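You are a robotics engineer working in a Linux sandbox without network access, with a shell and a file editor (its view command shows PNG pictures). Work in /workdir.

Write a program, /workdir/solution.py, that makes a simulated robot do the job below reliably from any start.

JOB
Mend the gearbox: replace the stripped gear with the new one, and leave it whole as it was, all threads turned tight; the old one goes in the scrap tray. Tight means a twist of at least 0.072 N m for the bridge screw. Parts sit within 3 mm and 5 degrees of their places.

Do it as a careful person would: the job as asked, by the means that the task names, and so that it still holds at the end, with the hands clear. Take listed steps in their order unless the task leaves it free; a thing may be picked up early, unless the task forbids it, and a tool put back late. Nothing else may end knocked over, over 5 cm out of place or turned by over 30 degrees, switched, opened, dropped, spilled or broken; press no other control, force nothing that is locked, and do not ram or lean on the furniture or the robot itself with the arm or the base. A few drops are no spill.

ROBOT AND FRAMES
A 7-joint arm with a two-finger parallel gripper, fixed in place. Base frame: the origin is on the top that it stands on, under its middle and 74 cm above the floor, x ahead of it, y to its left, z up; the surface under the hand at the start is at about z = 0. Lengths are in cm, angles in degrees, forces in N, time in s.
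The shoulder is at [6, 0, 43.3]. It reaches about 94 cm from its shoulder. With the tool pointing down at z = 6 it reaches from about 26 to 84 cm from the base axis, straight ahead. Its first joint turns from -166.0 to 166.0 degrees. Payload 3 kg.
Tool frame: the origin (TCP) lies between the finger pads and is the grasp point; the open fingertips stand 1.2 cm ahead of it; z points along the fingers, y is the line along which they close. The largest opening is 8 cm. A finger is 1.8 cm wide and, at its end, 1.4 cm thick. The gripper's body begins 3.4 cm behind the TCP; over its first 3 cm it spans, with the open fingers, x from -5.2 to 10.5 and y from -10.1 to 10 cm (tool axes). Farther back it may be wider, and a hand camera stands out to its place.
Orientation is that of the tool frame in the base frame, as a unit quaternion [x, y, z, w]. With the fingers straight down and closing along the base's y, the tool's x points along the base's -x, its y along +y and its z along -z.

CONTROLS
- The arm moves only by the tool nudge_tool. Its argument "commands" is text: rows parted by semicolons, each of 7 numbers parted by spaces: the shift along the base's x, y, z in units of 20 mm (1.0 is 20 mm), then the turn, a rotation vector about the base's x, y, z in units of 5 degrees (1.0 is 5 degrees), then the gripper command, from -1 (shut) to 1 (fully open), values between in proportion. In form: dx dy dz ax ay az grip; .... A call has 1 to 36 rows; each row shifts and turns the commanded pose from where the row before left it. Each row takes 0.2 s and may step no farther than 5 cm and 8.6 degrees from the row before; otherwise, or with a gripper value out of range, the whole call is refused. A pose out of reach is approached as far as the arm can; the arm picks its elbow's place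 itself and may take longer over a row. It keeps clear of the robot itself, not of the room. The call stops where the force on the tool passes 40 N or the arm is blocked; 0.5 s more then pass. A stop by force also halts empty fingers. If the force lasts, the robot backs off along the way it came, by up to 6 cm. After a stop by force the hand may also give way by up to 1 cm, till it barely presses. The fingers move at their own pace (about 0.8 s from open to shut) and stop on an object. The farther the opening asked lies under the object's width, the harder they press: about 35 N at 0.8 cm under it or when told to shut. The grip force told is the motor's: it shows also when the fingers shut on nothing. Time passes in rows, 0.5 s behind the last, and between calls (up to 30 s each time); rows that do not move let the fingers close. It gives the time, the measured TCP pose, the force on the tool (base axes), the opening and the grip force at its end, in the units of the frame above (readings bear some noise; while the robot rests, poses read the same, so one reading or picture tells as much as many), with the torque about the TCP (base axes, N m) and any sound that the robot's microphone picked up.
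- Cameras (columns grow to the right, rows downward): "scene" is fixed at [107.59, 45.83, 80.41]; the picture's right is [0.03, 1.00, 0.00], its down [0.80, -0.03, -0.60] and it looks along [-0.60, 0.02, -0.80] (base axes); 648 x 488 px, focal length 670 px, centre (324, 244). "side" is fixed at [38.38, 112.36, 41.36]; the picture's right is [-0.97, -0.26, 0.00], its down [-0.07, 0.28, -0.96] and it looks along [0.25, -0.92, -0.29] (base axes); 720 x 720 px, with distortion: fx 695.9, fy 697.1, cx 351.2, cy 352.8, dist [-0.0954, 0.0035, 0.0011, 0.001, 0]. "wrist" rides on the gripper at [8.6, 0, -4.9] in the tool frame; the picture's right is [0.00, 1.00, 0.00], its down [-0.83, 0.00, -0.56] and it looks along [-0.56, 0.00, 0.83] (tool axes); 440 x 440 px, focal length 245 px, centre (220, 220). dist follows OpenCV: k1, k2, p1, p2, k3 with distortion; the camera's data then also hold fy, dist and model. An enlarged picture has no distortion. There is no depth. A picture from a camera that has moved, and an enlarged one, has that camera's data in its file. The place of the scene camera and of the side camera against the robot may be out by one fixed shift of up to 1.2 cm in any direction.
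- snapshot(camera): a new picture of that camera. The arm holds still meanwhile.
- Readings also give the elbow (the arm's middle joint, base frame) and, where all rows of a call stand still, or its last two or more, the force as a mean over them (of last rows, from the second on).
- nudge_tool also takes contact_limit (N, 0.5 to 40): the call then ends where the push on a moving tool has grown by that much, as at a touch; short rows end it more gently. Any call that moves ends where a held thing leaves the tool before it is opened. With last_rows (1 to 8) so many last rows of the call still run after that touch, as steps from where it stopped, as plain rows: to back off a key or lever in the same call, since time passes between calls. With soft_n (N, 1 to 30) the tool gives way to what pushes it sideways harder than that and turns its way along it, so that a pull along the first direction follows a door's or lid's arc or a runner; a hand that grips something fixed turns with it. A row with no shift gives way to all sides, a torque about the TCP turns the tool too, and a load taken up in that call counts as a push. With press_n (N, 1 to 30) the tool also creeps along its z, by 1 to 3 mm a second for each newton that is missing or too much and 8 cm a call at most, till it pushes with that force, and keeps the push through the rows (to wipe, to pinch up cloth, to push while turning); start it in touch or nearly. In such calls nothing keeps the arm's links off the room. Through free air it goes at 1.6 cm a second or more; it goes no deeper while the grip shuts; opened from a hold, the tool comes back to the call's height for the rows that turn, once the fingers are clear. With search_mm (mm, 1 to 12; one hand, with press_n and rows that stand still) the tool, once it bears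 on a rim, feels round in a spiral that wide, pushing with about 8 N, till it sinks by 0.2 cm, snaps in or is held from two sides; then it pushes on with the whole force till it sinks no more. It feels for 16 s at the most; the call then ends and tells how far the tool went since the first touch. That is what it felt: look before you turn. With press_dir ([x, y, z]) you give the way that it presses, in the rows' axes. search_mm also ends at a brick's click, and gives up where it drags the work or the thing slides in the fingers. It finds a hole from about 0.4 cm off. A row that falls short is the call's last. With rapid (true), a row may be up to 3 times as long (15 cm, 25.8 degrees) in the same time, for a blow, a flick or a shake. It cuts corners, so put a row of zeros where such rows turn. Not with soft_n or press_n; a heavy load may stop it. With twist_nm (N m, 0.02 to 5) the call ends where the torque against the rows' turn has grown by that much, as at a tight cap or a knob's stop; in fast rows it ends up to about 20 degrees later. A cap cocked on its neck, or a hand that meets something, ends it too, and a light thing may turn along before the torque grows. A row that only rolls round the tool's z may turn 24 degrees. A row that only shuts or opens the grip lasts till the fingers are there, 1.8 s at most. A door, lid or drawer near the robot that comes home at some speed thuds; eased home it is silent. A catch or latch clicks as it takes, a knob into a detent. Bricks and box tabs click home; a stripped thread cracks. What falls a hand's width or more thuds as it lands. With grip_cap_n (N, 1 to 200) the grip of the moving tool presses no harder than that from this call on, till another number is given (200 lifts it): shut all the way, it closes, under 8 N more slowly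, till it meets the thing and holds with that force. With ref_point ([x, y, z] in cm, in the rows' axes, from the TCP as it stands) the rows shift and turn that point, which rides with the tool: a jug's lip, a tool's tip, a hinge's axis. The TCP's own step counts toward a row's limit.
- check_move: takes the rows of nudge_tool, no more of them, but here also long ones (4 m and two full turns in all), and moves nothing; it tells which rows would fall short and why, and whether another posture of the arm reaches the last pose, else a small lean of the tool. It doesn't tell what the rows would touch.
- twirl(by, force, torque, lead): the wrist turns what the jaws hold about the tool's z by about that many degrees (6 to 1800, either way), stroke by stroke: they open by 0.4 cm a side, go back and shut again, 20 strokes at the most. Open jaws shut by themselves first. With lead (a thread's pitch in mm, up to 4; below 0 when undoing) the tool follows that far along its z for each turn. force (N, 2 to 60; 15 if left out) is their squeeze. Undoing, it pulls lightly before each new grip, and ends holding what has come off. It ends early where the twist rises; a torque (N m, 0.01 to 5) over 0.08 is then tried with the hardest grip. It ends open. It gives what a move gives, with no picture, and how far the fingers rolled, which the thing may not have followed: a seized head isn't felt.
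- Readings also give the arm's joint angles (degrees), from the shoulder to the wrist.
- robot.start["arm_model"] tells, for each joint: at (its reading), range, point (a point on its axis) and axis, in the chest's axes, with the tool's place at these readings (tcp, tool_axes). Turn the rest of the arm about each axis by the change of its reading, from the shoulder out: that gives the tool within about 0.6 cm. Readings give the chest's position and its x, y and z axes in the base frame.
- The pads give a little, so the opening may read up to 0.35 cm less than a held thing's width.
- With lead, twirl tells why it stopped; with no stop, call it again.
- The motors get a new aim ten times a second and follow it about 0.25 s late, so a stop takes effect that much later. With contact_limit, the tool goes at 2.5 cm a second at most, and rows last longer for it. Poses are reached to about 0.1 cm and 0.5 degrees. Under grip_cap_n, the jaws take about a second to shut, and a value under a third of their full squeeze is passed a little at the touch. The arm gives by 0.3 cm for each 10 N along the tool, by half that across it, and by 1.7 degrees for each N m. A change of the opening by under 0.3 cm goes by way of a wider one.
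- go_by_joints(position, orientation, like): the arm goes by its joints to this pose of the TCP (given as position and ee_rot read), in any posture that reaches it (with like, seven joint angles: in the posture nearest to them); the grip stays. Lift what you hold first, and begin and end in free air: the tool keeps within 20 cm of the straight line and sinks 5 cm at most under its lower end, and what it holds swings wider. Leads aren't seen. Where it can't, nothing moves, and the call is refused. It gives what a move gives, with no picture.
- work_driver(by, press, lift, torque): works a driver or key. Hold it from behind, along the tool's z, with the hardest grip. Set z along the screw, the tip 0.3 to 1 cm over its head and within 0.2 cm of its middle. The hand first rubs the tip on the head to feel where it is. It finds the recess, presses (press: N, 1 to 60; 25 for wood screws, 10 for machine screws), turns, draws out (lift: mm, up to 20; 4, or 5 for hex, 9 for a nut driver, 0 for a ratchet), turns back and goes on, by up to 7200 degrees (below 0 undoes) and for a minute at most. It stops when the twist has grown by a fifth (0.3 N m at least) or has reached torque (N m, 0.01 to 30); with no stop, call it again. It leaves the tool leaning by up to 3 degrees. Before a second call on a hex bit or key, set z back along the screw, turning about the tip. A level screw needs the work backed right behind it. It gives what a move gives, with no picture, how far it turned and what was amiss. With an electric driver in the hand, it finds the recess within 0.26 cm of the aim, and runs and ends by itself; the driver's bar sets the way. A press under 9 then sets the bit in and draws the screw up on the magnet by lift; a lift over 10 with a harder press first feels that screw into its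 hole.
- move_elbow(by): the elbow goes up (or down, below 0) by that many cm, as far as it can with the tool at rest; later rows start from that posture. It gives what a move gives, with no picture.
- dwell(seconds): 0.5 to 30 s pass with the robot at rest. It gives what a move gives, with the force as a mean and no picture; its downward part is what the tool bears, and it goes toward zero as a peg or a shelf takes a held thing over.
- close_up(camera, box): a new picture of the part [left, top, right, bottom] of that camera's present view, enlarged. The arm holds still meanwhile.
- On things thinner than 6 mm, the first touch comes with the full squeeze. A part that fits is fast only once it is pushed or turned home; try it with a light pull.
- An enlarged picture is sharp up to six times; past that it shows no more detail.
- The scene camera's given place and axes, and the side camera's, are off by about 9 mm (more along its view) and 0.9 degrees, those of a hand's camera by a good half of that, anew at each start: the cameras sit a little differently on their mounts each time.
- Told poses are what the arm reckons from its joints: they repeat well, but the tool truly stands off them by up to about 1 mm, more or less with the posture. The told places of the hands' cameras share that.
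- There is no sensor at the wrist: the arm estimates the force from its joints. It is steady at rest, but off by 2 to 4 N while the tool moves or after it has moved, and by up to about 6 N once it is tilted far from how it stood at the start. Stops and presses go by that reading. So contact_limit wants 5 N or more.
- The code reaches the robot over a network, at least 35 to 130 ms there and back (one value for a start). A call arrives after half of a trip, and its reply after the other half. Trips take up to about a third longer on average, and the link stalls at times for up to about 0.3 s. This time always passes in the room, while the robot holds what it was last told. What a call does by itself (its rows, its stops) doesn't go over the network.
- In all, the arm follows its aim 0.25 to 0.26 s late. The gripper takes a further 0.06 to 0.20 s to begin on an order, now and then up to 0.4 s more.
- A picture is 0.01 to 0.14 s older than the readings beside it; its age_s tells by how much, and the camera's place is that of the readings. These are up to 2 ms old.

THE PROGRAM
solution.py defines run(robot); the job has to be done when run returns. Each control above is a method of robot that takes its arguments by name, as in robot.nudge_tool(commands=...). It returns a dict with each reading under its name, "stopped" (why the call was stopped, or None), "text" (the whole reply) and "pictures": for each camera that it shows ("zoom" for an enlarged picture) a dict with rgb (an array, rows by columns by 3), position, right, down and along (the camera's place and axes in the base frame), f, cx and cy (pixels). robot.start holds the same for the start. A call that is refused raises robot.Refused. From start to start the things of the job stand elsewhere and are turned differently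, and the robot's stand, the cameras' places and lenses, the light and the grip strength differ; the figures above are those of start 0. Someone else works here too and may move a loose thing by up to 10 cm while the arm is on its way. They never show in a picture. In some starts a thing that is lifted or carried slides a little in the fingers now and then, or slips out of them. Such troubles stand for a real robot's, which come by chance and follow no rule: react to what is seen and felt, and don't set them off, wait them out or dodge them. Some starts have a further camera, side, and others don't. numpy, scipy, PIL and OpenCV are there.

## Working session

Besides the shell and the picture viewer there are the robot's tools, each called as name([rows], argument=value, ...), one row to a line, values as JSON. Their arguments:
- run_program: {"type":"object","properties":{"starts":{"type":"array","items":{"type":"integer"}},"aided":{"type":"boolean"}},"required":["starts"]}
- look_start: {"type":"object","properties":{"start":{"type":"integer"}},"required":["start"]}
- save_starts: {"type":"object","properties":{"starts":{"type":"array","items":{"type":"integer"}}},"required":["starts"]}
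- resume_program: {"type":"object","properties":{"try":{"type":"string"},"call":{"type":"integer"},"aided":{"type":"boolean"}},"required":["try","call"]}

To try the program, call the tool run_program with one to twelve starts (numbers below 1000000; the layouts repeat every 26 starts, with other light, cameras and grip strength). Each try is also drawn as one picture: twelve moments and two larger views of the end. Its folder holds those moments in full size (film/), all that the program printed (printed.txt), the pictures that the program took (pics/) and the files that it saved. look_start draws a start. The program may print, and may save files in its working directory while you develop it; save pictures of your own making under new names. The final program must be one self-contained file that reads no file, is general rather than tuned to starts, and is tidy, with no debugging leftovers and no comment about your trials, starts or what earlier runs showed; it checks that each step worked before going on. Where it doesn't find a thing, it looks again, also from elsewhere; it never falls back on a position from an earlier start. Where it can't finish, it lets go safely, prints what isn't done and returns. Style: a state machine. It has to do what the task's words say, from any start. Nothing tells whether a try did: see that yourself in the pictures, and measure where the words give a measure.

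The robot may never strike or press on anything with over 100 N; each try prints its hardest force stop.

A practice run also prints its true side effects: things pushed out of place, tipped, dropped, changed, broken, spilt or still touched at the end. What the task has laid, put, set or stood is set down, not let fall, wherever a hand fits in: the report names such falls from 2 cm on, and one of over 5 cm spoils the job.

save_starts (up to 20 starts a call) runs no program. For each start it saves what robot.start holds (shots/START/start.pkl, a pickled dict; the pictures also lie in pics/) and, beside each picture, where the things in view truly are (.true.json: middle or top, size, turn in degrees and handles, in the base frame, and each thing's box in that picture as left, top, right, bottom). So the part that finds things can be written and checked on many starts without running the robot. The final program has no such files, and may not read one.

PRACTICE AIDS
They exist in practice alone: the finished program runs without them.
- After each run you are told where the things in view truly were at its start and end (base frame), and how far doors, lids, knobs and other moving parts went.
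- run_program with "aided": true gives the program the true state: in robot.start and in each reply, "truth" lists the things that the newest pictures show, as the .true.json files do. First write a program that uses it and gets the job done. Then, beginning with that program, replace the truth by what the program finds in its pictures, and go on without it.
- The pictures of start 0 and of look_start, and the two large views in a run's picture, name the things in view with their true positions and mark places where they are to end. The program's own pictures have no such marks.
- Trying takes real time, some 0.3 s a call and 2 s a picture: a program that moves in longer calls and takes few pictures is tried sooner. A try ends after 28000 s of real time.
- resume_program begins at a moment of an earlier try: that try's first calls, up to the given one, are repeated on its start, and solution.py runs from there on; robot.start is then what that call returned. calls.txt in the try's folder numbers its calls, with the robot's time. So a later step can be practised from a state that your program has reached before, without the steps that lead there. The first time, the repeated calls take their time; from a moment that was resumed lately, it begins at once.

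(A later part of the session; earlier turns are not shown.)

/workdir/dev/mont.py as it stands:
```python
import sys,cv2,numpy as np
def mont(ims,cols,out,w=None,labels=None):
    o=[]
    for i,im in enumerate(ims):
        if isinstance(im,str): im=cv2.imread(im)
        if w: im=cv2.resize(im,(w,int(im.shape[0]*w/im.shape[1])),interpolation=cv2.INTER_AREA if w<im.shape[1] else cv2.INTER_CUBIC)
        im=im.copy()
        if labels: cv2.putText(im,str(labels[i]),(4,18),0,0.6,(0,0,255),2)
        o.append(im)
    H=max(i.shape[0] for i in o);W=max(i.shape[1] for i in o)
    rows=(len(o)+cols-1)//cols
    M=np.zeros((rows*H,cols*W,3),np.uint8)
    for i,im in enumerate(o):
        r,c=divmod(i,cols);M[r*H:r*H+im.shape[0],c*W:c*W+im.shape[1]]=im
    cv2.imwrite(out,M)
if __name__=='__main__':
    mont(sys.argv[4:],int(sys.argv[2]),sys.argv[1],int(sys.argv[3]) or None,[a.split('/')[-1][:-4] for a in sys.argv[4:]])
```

View /workdir/dev/m1.png

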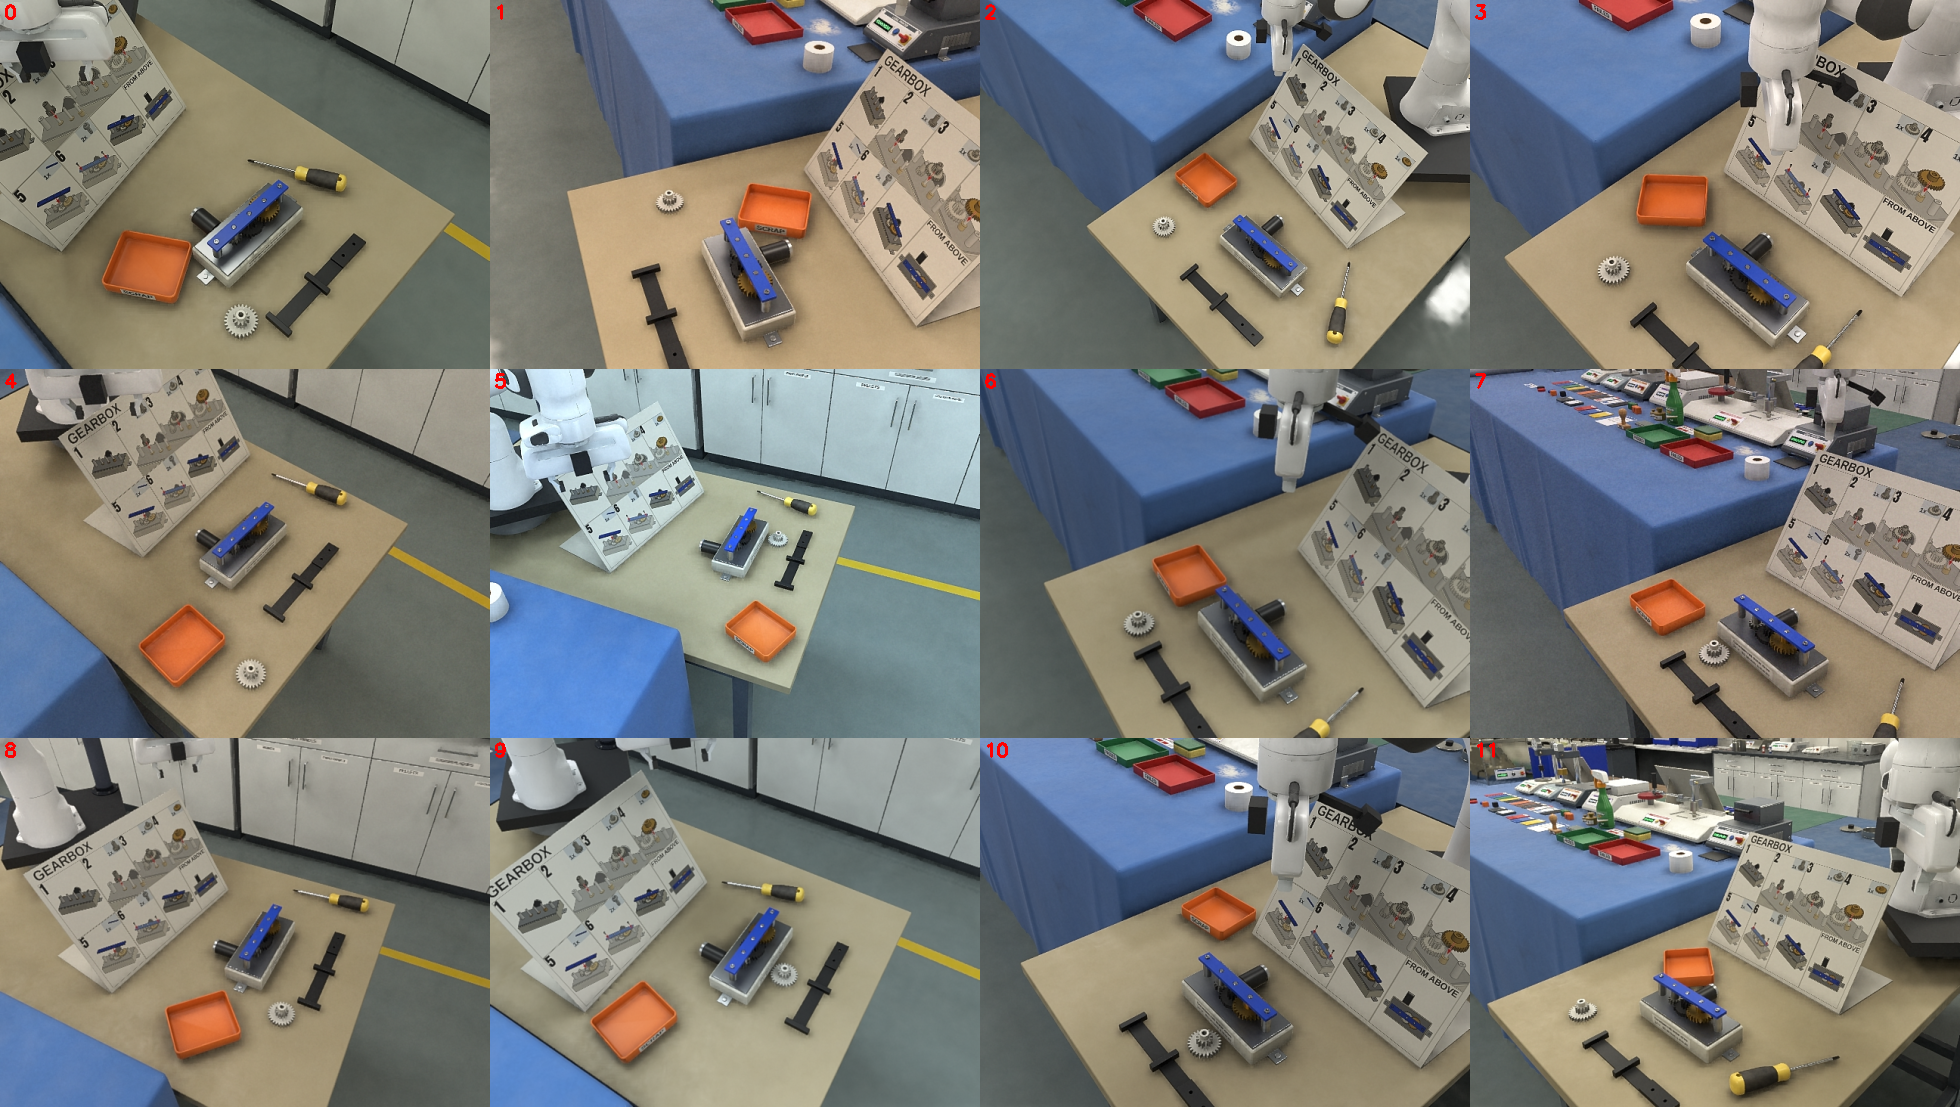

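View /workdir/dev/m2.png

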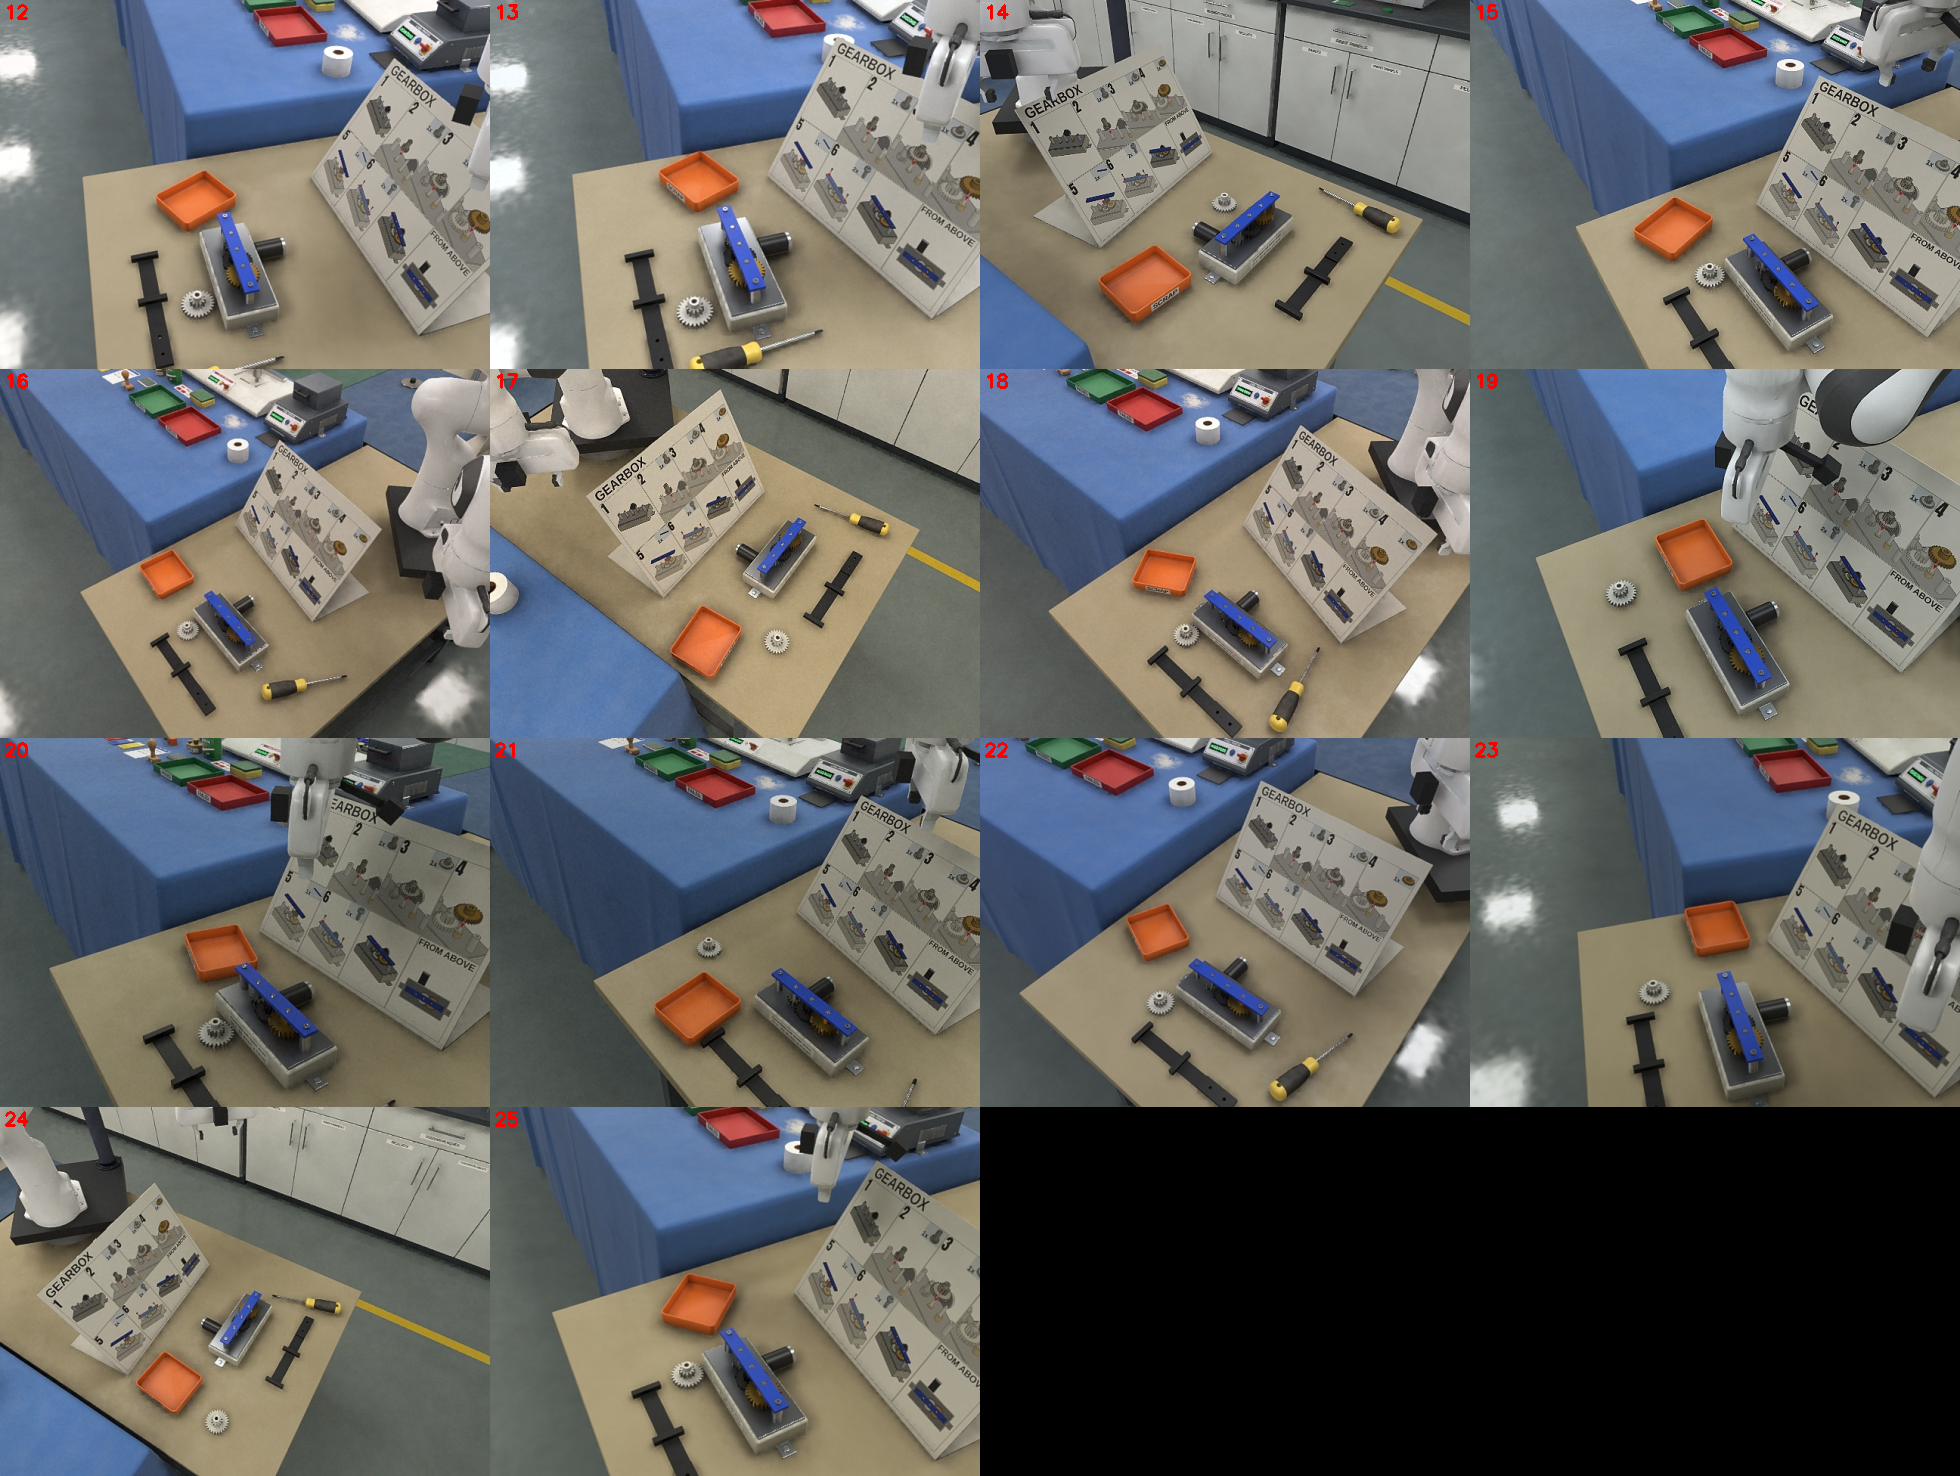

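```bash
cd /workdir; cat > dev/base.py <<'E'
import numpy as np, cv2, time, pickle, os
from scipy.spatial.transform import Rotation as Rot

def down(yaw, ):
    """tool down; camera side (tool +x) points along heading yaw (deg)"""
    a=np.radians(yaw)
    x=np.array([np.cos(a),np.sin(a),0]); z=np.array([0,0,-1.0])
    return np.column_stack([x,np.cross(z,x),z])
class Arm:
    def __init__(s,robot):
        s.r=robot; s.last=robot.start; s.p=np.array(robot.start['position'],float); s.R=Rot.from_quat(robot.start['ee_rot']).as_matrix(); s.g=1.0
    def sync(s,rep):
        s.last=rep; s.p=np.array(rep['position'],float); s.R=Rot.from_quat(rep['ee_rot']).as_matrix()
    def rows(s,p=None,R=None,g=None,step=3.0,turn=7.0,hold=0):
        p=s.p if p is None else np.array(p,float); R=s.R if R is None else R
        if g is not None: s.g=g
        d=p-s.p; rv=np.degrees(Rot.from_matrix(R@s.R.T).as_rotvec())
        n=int(max(1,np.ceil(np.linalg.norm(d)/step),np.ceil(np.linalg.norm(rv)/turn)))
        row=' '.join('%.5f'%v for v in [*(d/n/2),*(rv/n/5),s.g])
        return [row]*n+['0 0 0 0 0 0 %.4f'%s.g]*hold
    def go(s,p=None,R=None,g=None,step=3.0,turn=7.0,hold=0,**kw):
        rows=s.rows(p,R,g,step,turn,hold)
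        for i in range(0,len(rows),36):
            rep=s.r.nudge_tool(commands='; '.join(rows[i:i+36]),**kw); s.sync(rep)
            if rep['stopped']: print('STOP',rep['stopped']); break
        return rep
def show(rep,tag=''):
    print(tag,'|',rep['text'].replace('\n',' | '))
E
cat dev/base.py > solution.py; cat >> solution.py <<'E'
def run(robot):
    print(os.getcwd())
    print([a for a in dir(robot) if not a.startswith('_')])
    print(robot.start.get('truth'))
    A=Arm(robot)
    r=robot.close_up(camera='side',box=[380,230,720,520]); show(r)
    print({k:{a:(b.shape if a=='rgb' else b) for a,b in v.items()} for k,v in r['pictures'].items()})
    r=robot.close_up(camera='side',box=[250,420,430,600]); 
    r=robot.close_up(camera='side',box=[130,470,310,670]); 
    r=robot.close_up(camera='side',box=[360,530,520,690]); 
    r=A.go([45,18,36]); show(r)
    print(list(r.keys()), list(r['pictures']))
    r=A.go([58,48,36],down(225)); show(r)
    r=robot.snapshot(camera='wrist'); show(r)
    r=A.go([58,48,18]); show(r)
    r=robot.snapshot(camera='wrist')
    r=robot.close_up(camera='wrist',box=[110,110,330,330]); 
    print({k:{a:(b.shape if a=='rgb' else b) for a,b in v.items()} for k,v in r['pictures'].items()})
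    r=A.go([57.3,47.4,12]); show(r)
    r=robot.snapshot(camera='wrist')
    r=robot.close_up(camera='wrist',box=[110,150,330,370]); 
    r=A.go([62.9,41.8,11]); show(r)
    r=robot.snapshot(camera='wrist')
    r=robot.close_up(camera='wrist',box=[180,260,260,340]); 
    r=A.go([66,58,14]); show(r)
    r=robot.snapshot(camera='wrist')
    r=A.go([45,62,14]); show(r)
    r=robot.snapshot(camera='wrist')
    print(r.get('truth'))
E
```

```text
(no output)
```

run_program(starts=[0], aided=true)

```text
start 0: the program ran to its end; ended at 13 s after 20 calls; force stops 0; side effects: none; picture: runs/003_start0/film.png
truly, at the start (base frame, cm): steel pinion middle [60.0, 44.7, 5.8], turned 135.0 degrees; new gear middle [73.4, 45.5, 1.6], turned 70.0 degrees; brass gear middle [54.6, 50.1, 6.3], turned 135.0 degrees; bridge plate middle [57.3, 47.4, 7.7], turned 135.0 degrees; bridge screw middle [62.9, 41.8, 7.6], turned 135.0 degrees; bridge screw middle [51.7, 53.0, 7.6], turned 135.0 degrees; stripped gear middle [57.1, 47.2, 5.8], turned 135.0 degrees; scrap top [63.3, 29.6, 0.4], turned 76.0 degrees; leaflet middle [36.4, 15.6, 13.3], turned 150.0 degrees; scrap tray middle [63.3, 29.6, 1.4], turned 76.0 degrees; label roll middle [63.6, -14.1, 13.5], turned 135.0 degrees
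truly, at the end (base frame, cm): steel pinion middle [60.0, 44.7, 5.8], turned 135.0 degrees; new gear middle [73.4, 45.5, 1.6], turned 70.0 degrees; brass gear middle [54.6, 50.1, 6.3], turned 135.0 degrees; bridge plate middle [57.3, 47.4, 7.7], turned 135.0 degrees; bridge screw middle [62.9, 41.8, 7.6], turned 135.0 degrees; bridge screw middle [51.7, 53.0, 7.6], turned 135.0 degrees; stripped gear middle [57.1, 47.2, 5.8], turned 135.0 degrees; scrap top [63.3, 29.6, 0.4], turned 76.0 degrees; cross screwdriver middle [43.1, 57.0, 1.5], turned -112.0 degrees; scrap tray middle [63.3, 29.6, 1.4], turned 76.0 degrees
] | elbow: [32.09, 15.82, 55.0] | joints allow a turn about the tool's z of: [150.0, -230.0] | chest position: [0.01, -0.01, 43.31] | chest axes: [[1.0, -0.0001, 0.0], [0.0001, 1.0, 0.0], [0.0, 0.0, 1.0]]
 | time: 10.7 | position: [65.18, 53.93, 13.21] | ee_rot: [-0.383, 0.924, -0.002, 0.0] | wrist_force: [0.9, -0.4, -0.4] | moment: [-0.02, 0.13, -0.08] | opening: 8.0 | grip_force: 0.0 | joint angles: [40.1, 84.4, 8.9, 24.1, -9.5, 71.8, -0.9] | elbow: [29.81, 21.79, 38.29] | out of reach, approached as far as the arm can: row 5 (row 5: the arm is stretched; short by 1.5 cm and 0.0 degrees) | joints allow a turn about the tool's z of: [120.0, -210.0] | chest position: [0.01, -0.01, 43.31] | chest axes: [[1.0, 0.0001, 0.0], [-0.0001, 1.0, 0.0], [0.0, 0.0, 1.0]]
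 | time: 13.2 | position: [45.04, 61.99, 14.07] | ee_rot: [-0.382, 0.924, -0.003, 0.0] | wrist_force: [0.9, -1.1, -1.0] | moment: [0.13, 0.08, -0.14] | opening: 8.0 | grip_force: 0.1 | joint angles: [52.8, 55.4, 6.7, 77.2, -7.7, 48.0, 16.9] | elbow: [23.78, 25.0, 54.51] | joints allow a turn about the tool's z of: [120.0, -240.0] | chest position: [0.01, -0.01, 43.31] | chest axes: [[1.0, 0.0, 0.0], [0.0, 1.0, 0.0], [0.0, 0.0, 1.0]]
[{'name': 'steel pinion', 'centre': [60.0, 44.7, 5.8], 'size': [2.8, 2.8, 3.1], 'yaw': 135.0, 'tilt': 0, 'foot_top_z': [4.2, 7.3]}, {'name': 'new gear', 'centre': [73.4, 45.5, 1.6], 'size': [5.6, 5.6, 3.1], 'yaw': 70.0, 'tilt': 0, 'foot_top_z': [0.0, 3.1]}, {'name': 'brass gear', 'centre': [54.6, 50.1, 6.3], 'size': [5.6, 5.6, 2.0], 'yaw': 135.0, 'tilt': 0, 'foot_top_z': [5.3, 7.3]}, {'name': 'bridge plate', 'centre': [57.3, 47.4, 7.7], 'size': [18.0, 2.4, 0.6], 'yaw': 135.0, 'tilt': 0, 'foot_top_z': [7.4, 8.0]}, {'name': 'bridge screw', 'centre': [62.9, 41.8, 7.6], 'size': [0.9, 0.9, 1.5], 'yaw': 135.0, 'tilt': 0, 'foot_top_z': [6.9, 8.4]}, {'name': 'bridge screw', 'centre': [51.7, 53.0, 7.6], 'size': [0.9, 0.9, 1.5], 'yaw': 135.0, 'tilt': 0, 'foot_top_z': [6.9, 8.4]}, {'name': 'stripped gear', 'centre': [57.1, 47.2, 5.8], 'size': [5.6, 5.1, 3.1], 'yaw': 135.0, 'tilt': 0, 'foot_top_z': [4.2, 7.3]}, {'name': 'scrap', 'top': [63.3, 29.6, 0.4], 'size': [12.4, 10.4], 'yaw': 76.0}, {'name': 'cross screwdriver', 'centre': [43.1, 57.0, 1.5], 'size': [20.4, 3.4, 3.1], 'yaw': -112.0, 'tilt': 0, 'foot_top_z': [0.0, 3.1], 'handles': [[45.2, 62.2, 1.5]]}, {'name': 'scrap tray', 'centre': [63.3, 29.6, 1.4], 'size': [13.0, 11.0, 2.8], 'yaw': 76.0, 'tilt': 0, 'foot_top_z': [0.0, 2.8]}]
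```

```bash
cd /workdir; ls runs runs/003_start0 runs/003_start0/*/; cat runs/003_start0/calls.txt | cut -c1-200; cut -c1-900 runs/003_start0/printed.txt | head -20
```

```text
runs:
003_start0

runs/003_start0:
calls.txt
film
film.png
pics
printed.txt
solution.py

runs/003_start0/film/:
00_0s.png
01_0s.png
02_6s.png
03_6s.png
04_6s.png
05_6s.png
06_13s.png
07_13s.png
08_13s.png
09_13s.png
10_13s.png
11_13s.png

runs/003_start0/pics/:
000_scene.json
000_scene.png
000_side.json
000_side.png
000_wrist.json
000_wrist.png
001_zoom.json
001_zoom.png
002_zoom.json
002_zoom.png
003_zoom.json
003_zoom.png
004_zoom.json
004_zoom.png
007_wrist.json
007_wrist.png
010_wrist.json
010_wrist.png
011_zoom.json
011_zoom.png
013_wrist.json
013_wrist.png
014_zoom.json
014_zoom.png
016_wrist.json
016_wrist.png
017_zoom.json
017_zoom.png
019_wrist.json
019_wrist.png
022_wrist.json
022_wrist.png
1 0.1 s close_up
2 0.1 s close_up
3 0.2 s close_up
4 0.2 s close_up
5 1.4 s nudge_tool
6 4.3 s nudge_tool
7 4.3 s snapshot
8 6.3 s nudge_tool
9 6.3 s snapshot
10 6.3 s close_up
11 7.5 s nudge_tool
12 7.5 s snapshot
13 7.6 s close_up
14 8.7 s nudge_tool
15 8.8 s snapshot
16 8.8 s close_up
17 10.7 s nudge_tool
18 10.8 s snapshot
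19 13.2 s nudge_tool
20 13.2 s snapshot
/workdir/runs/003_start0
['Refused', 'start']
[{'name': 'steel pinion', 'centre': [60.0, 44.7, 5.8], 'size': [2.8, 2.8, 3.1], 'yaw': 135.0, 'tilt': 0, 'foot_top_z': [4.2, 7.3]}, {'name': 'new gear', 'centre': [73.4, 45.5, 1.6], 'size': [5.6, 5.6, 3.1], 'yaw': 70.0, 'tilt': 0, 'foot_top_z': [0.0, 3.1]}, {'name': 'brass gear', 'centre': [54.6, 50.1, 6.3], 'size': [5.6, 5.6, 2.0], 'yaw': 135.0, 'tilt': 0, 'foot_top_z': [5.3, 7.3]}, {'name': 'bridge plate', 'centre': [57.3, 47.4, 7.7], 'size': [18.0, 2.4, 0.6], 'yaw': 135.0, 'tilt': 0, 'foot_top_z': [7.4, 8.0]}, {'name': 'bridge screw', 'centre': [62.9, 41.8, 7.6], 'size': [0.9, 0.9, 1.5], 'yaw': 135.0, 'tilt': 0, 'foot_top_z': [6.9, 8.4]}, {'name': 'bridge screw', 'centre': [51.7, 53.0, 7.6], 'size': [0.9, 0.9, 1.5], 'yaw': 135.0, 'tilt': 0, 'foot_top_z': [6.9, 8.4]}, {'name': 'stripped gear', 'centre': [57.1, 47.2, 5.8], 'size': [5.6, 5.1, 3.1], 'yaw': 135.0, 'tilt': 0, 'foot_top_z': 
 | 2.04 times; it has an f, cx and cy of its own
{'zoom': {'position': array([ 38.38, 112.36,  41.36]), 'right': array([-0.9651, -0.262 ,  0.    ]), 'down': array([-0.0748,  0.2755, -0.9584]), 'along': array([ 0.2511, -0.9249, -0.2855]), 'f': 1423.1, 'cx': -58.9, 'cy': 313.5, 'age_s': 0.101, 'rgb': (720, 720, 3)}}
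 | time: 1.4 | position: [44.97, 17.95, 36.03] | ee_rot: [0.0, 1.0, 0.001, 0.001] | wrist_force: [0.3, 0.4, -0.6] | moment: [-0.09, -0.09, -0.08] | opening: 8.0 | grip_force: 0.0 | joint angles: [21.9, -15.0, 2.8, 146.4, 1.0, 48.4, 24.1] | elbow: [5.7, 0.29, 76.0] | joints allow a turn about the tool's z of: [100.0, -240.0] | chest position: [0.01, -0.01, 43.31] | chest axes: [[1.0, 0.0, 0.0], [0.0, 1.0, 0.0], [0.0, 0.0, 1.0]]
['stopped', 'text', 'time', 'position', 'ee_rot', 'wrist_force', 'moment', 'opening', 'grip_force', 'joint angles', 'elbow', "joints allow a turn about the tool's z of", 'chest position', 'chest axes', 'truth', 'pictures'] []
 | time: 4.3 | position: [57.97, 48.03, 36.01] | ee_rot: [-0.383, 0.924, -0.003, -0.002] | wrist_force: [-0.1, -0.9, -0.3] | moment: [0.01, -0.08, -0.05] | opening: 8.0 | grip_force: 0.1 | joint angles: [33.0, 32.8, 12.6, 83.0, -7.7, 65.4, 1.9] | elbow: [25.0, 14.5, 65.5] | joints allow a turn about the tool's z of: [130.0, -230.0] | chest position: [0.01, 0.0, 43.31] | chest axes: [[1.0, 0.0, 0.0], [0.0, 1.0, 0.0], [0.0, 0.0, 1.0]]
 | taken
 | time: 6.3 | position: [58.0, 48.06, 17.99] | ee_rot: [-0.383, 0.924, -0.002, -0.001] | wrist_force: [-0.2, -0.7, -0.3] | moment: [0.07, 0.06, -0.09] | opening: 8.0 | grip_force: 0.0 | joint angles: [34.2, 46.9, 10.5, 87.1, -10.7, 47.2, 3.8] | elbow: [28.79, 17.3, 59.0] | joints allow a turn about the tool's z of: [140.0, -230.0] | chest position: [0.01, -0.01, 43.31] | chest axes: [[1.0, 0.0, 0.0], [0.0, 1.0, 0.0], [0.0, 0.0, 1.0]]
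{'zoom': {'position': array([51.96, 41.82, 22.97]), 'right': array([-0.7065,  0.7077, -0.0026]), 'down': array([0.5856, 0.5869, 0.5591]), 'along': array([ 0.3972,  0.3935, -0.829 ]), 'f': 489.9, 'cx': 220.0, 'cy': 220.0, 'age_s': 0.032, 'rgb': (440, 440, 3)}}
 | time: 7.5 | position: [57.27, 47.36, 11.99] | ee_rot: [-0.382, 0.924, -0.002, -0.001] | wrist_force: [-0.2, -0.9, -0.2] | moment: [0.04, -0.07, -0.13] | opening: 8.0 | grip_force: 0.0 | joint angles: [34.7, 52.0, 9.5, 87.9, -11.7, 41.3, 4.5] | elbow: [29.81, 18.08, 56.4] | joints allow a turn about the tool's z of: [140.0, -230.0] | chest position: [0.01, -0.01, 43.31] | chest axes: [[1.0, 0.0, 0.0], [0.0, 1.0, 0.0], [0.0, 0.0, 1.0]]
 | time: 8.7 | position: [62.88, 41.82, 11.02] | ee_rot: [-0.383, 0.924, -0.002, -0.001] | wrist_force: [-0.3, -0.2, -0.1] | moment: [-0.04, -0.06, -0.07] | opening: 8.0 | grip_force: 0.1 | joint angles: [28.7, 54.5, 9.1, 84.7, -11.3, 41.9, -2.4] | elbow: [32.09, 15.82, 55.0] | joints allow a turn about the tool's z of: [150.0, -230.0] | chest position: [0.01, -0.01, 43.31] | chest axes: [[1.0, -0.0001, 0.0], [0.0001, 1.0, 0.0], [0.0, 0.0, 1.0]]
 | time: 10.7 | position: [65.18, 53.93, 13.21] | ee_rot: [-0.383, 0.924, -0.002, 0.0] | wrist_force: [0.9, -0.4, -0.4] | moment: [-0.02, 0.13, -0.08] | opening: 8.0 | grip_force: 0.0 | joint angles: [40.1, 84.4, 8.9, 24.1, -9.5, 71.8, -0.9] | elbow: [29.81, 21.79, 38.29] | out of reach, approached as far as the arm can: row 5 (row 5: the arm is stretched; short by 1.5 cm and 0.0 degrees) | joints allow a turn about the tool's z of: [120.0, -210.0] | chest position: [0.01, -0.01, 43.31] | chest axes: [[1.0, 0.0001, 0.0], [-0.0001, 1.0, 0.0], [0.0, 0.0, 1.0]]
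 | time: 13.2 | position: [45.04, 61.99, 14.07] | ee_rot: [-0.382, 0.924, -0.003, 0.0] | wrist_force: [0.9, -1.1, -1.0] | moment: [0.13, 0.08, -0.14] | opening: 8.0 | grip_force: 0.1 | joint angles: [52.8, 55.4, 6.7, 77.2, -7.7, 48.0, 16.9] | elbow: [23.78, 25.0, 54.51] | joints allow a turn about the tool's z of: [120.0, -240.0] | chest position: [0.01, -0.01, 43.31] | chest axes: [[1.0, 0.0, 0.0], [0.0, 1.0, 0.0], [0.0, 0.0, 1.0]]
[{'name': 'steel pinion', 'centre': [60.0, 44.7, 5.8], 'size': [2.8, 2.8, 3.1], 'yaw': 135.0, 'tilt': 0, 'foot_top_z': [4.2, 7.3]}, {'name': 'new gear', 'centre': [73.4, 45.5, 1.6], 'size': [5.6, 5.6, 3.1], 'yaw': 70.0, 'tilt': 0, 'foot_top_z': [0.0, 3.1]}, {'name': 'brass gear', 'centre': [54.6, 50.1, 6.3], 'size': [5.6, 5.6, 2.0], 'yaw': 135.0, 'tilt': 0, 'foot_top_z': [5.3, 7.3]}, {'name': 'bridge plate', 'centre': [57.3, 47.4, 7.7], 'size': [18.0, 2.4, 0.6], 'yaw': 135.0, 'tilt': 0, 'foot_top_z': [7.4, 8.0]}, {'name': 'bridge screw', 'centre': [62.9, 41.8, 7.6], 'size': [0.9, 0.9, 1.5], 'yaw': 135.0, 'tilt': 0, 'foot_top_z': [6.9, 8.4]}, {'name': 'bridge screw', 'centre': [51.7, 53.0, 7.6], 'size': [0.9, 0.9, 1.5], 'yaw': 135.0, 'tilt': 0, 'foot_top_z': [6.9, 8.4]}, {'name': 'stripped gear', 'centre': [57.1, 47.2, 5.8], 'size': [5.6, 5.1, 3.1], 'yaw': 135.0, 'tilt': 0, 'foot_top_z': 
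```

View /workdir/runs/003_start0/film.png

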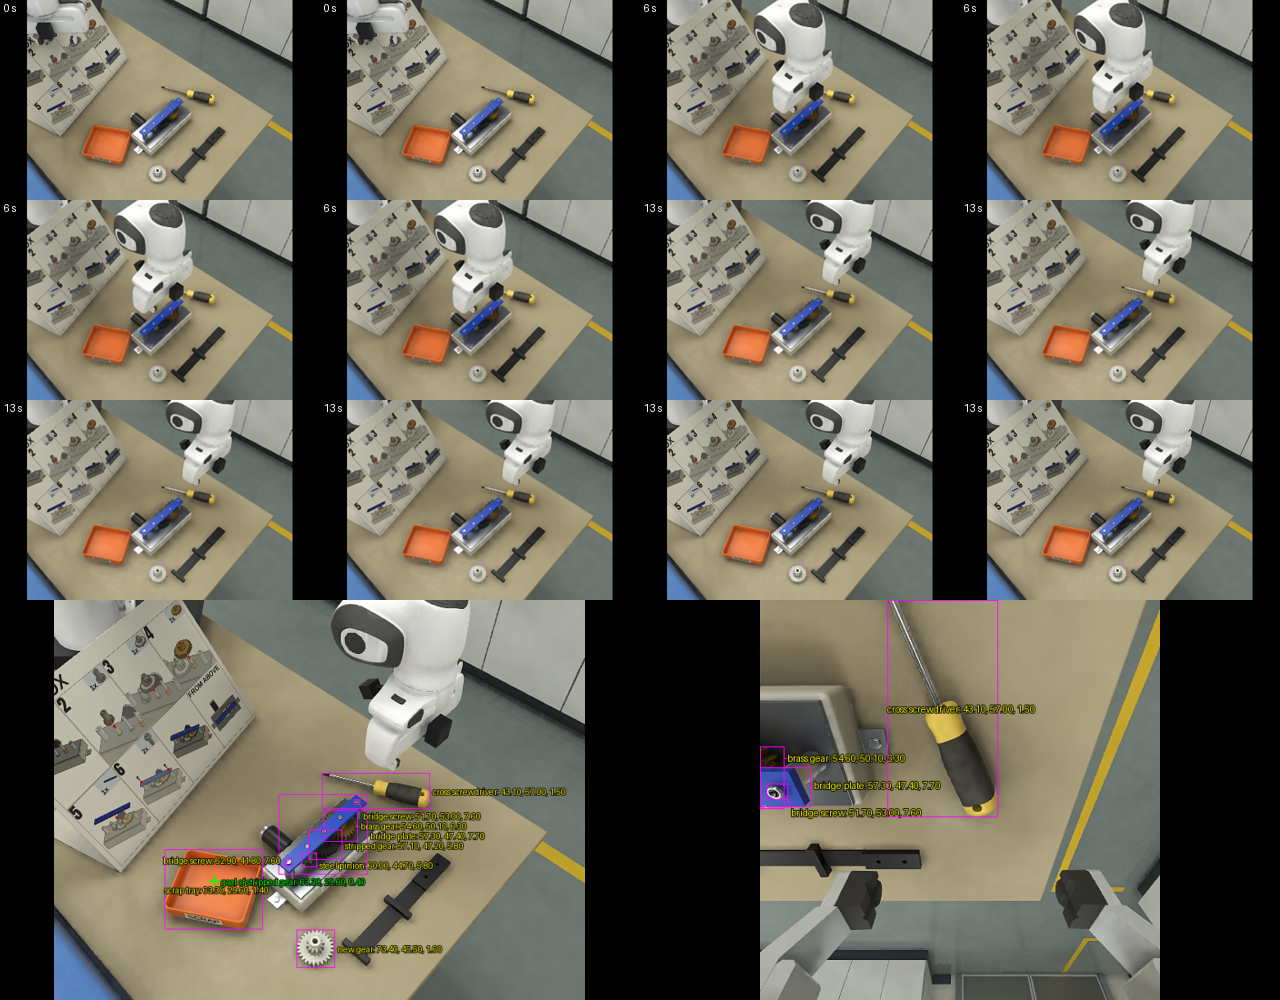

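```bash
cd /workdir; P=runs/003_start0/pics; python3 dev/mont.py dev/m1.png 2 720 $P/00[1-4]_zoom.png; python3 dev/mont.py dev/m2.png 3 600 $P/007_wrist.png $P/01[0-9]_*.png $P/022_wrist.png
```

```text
(no output)
```

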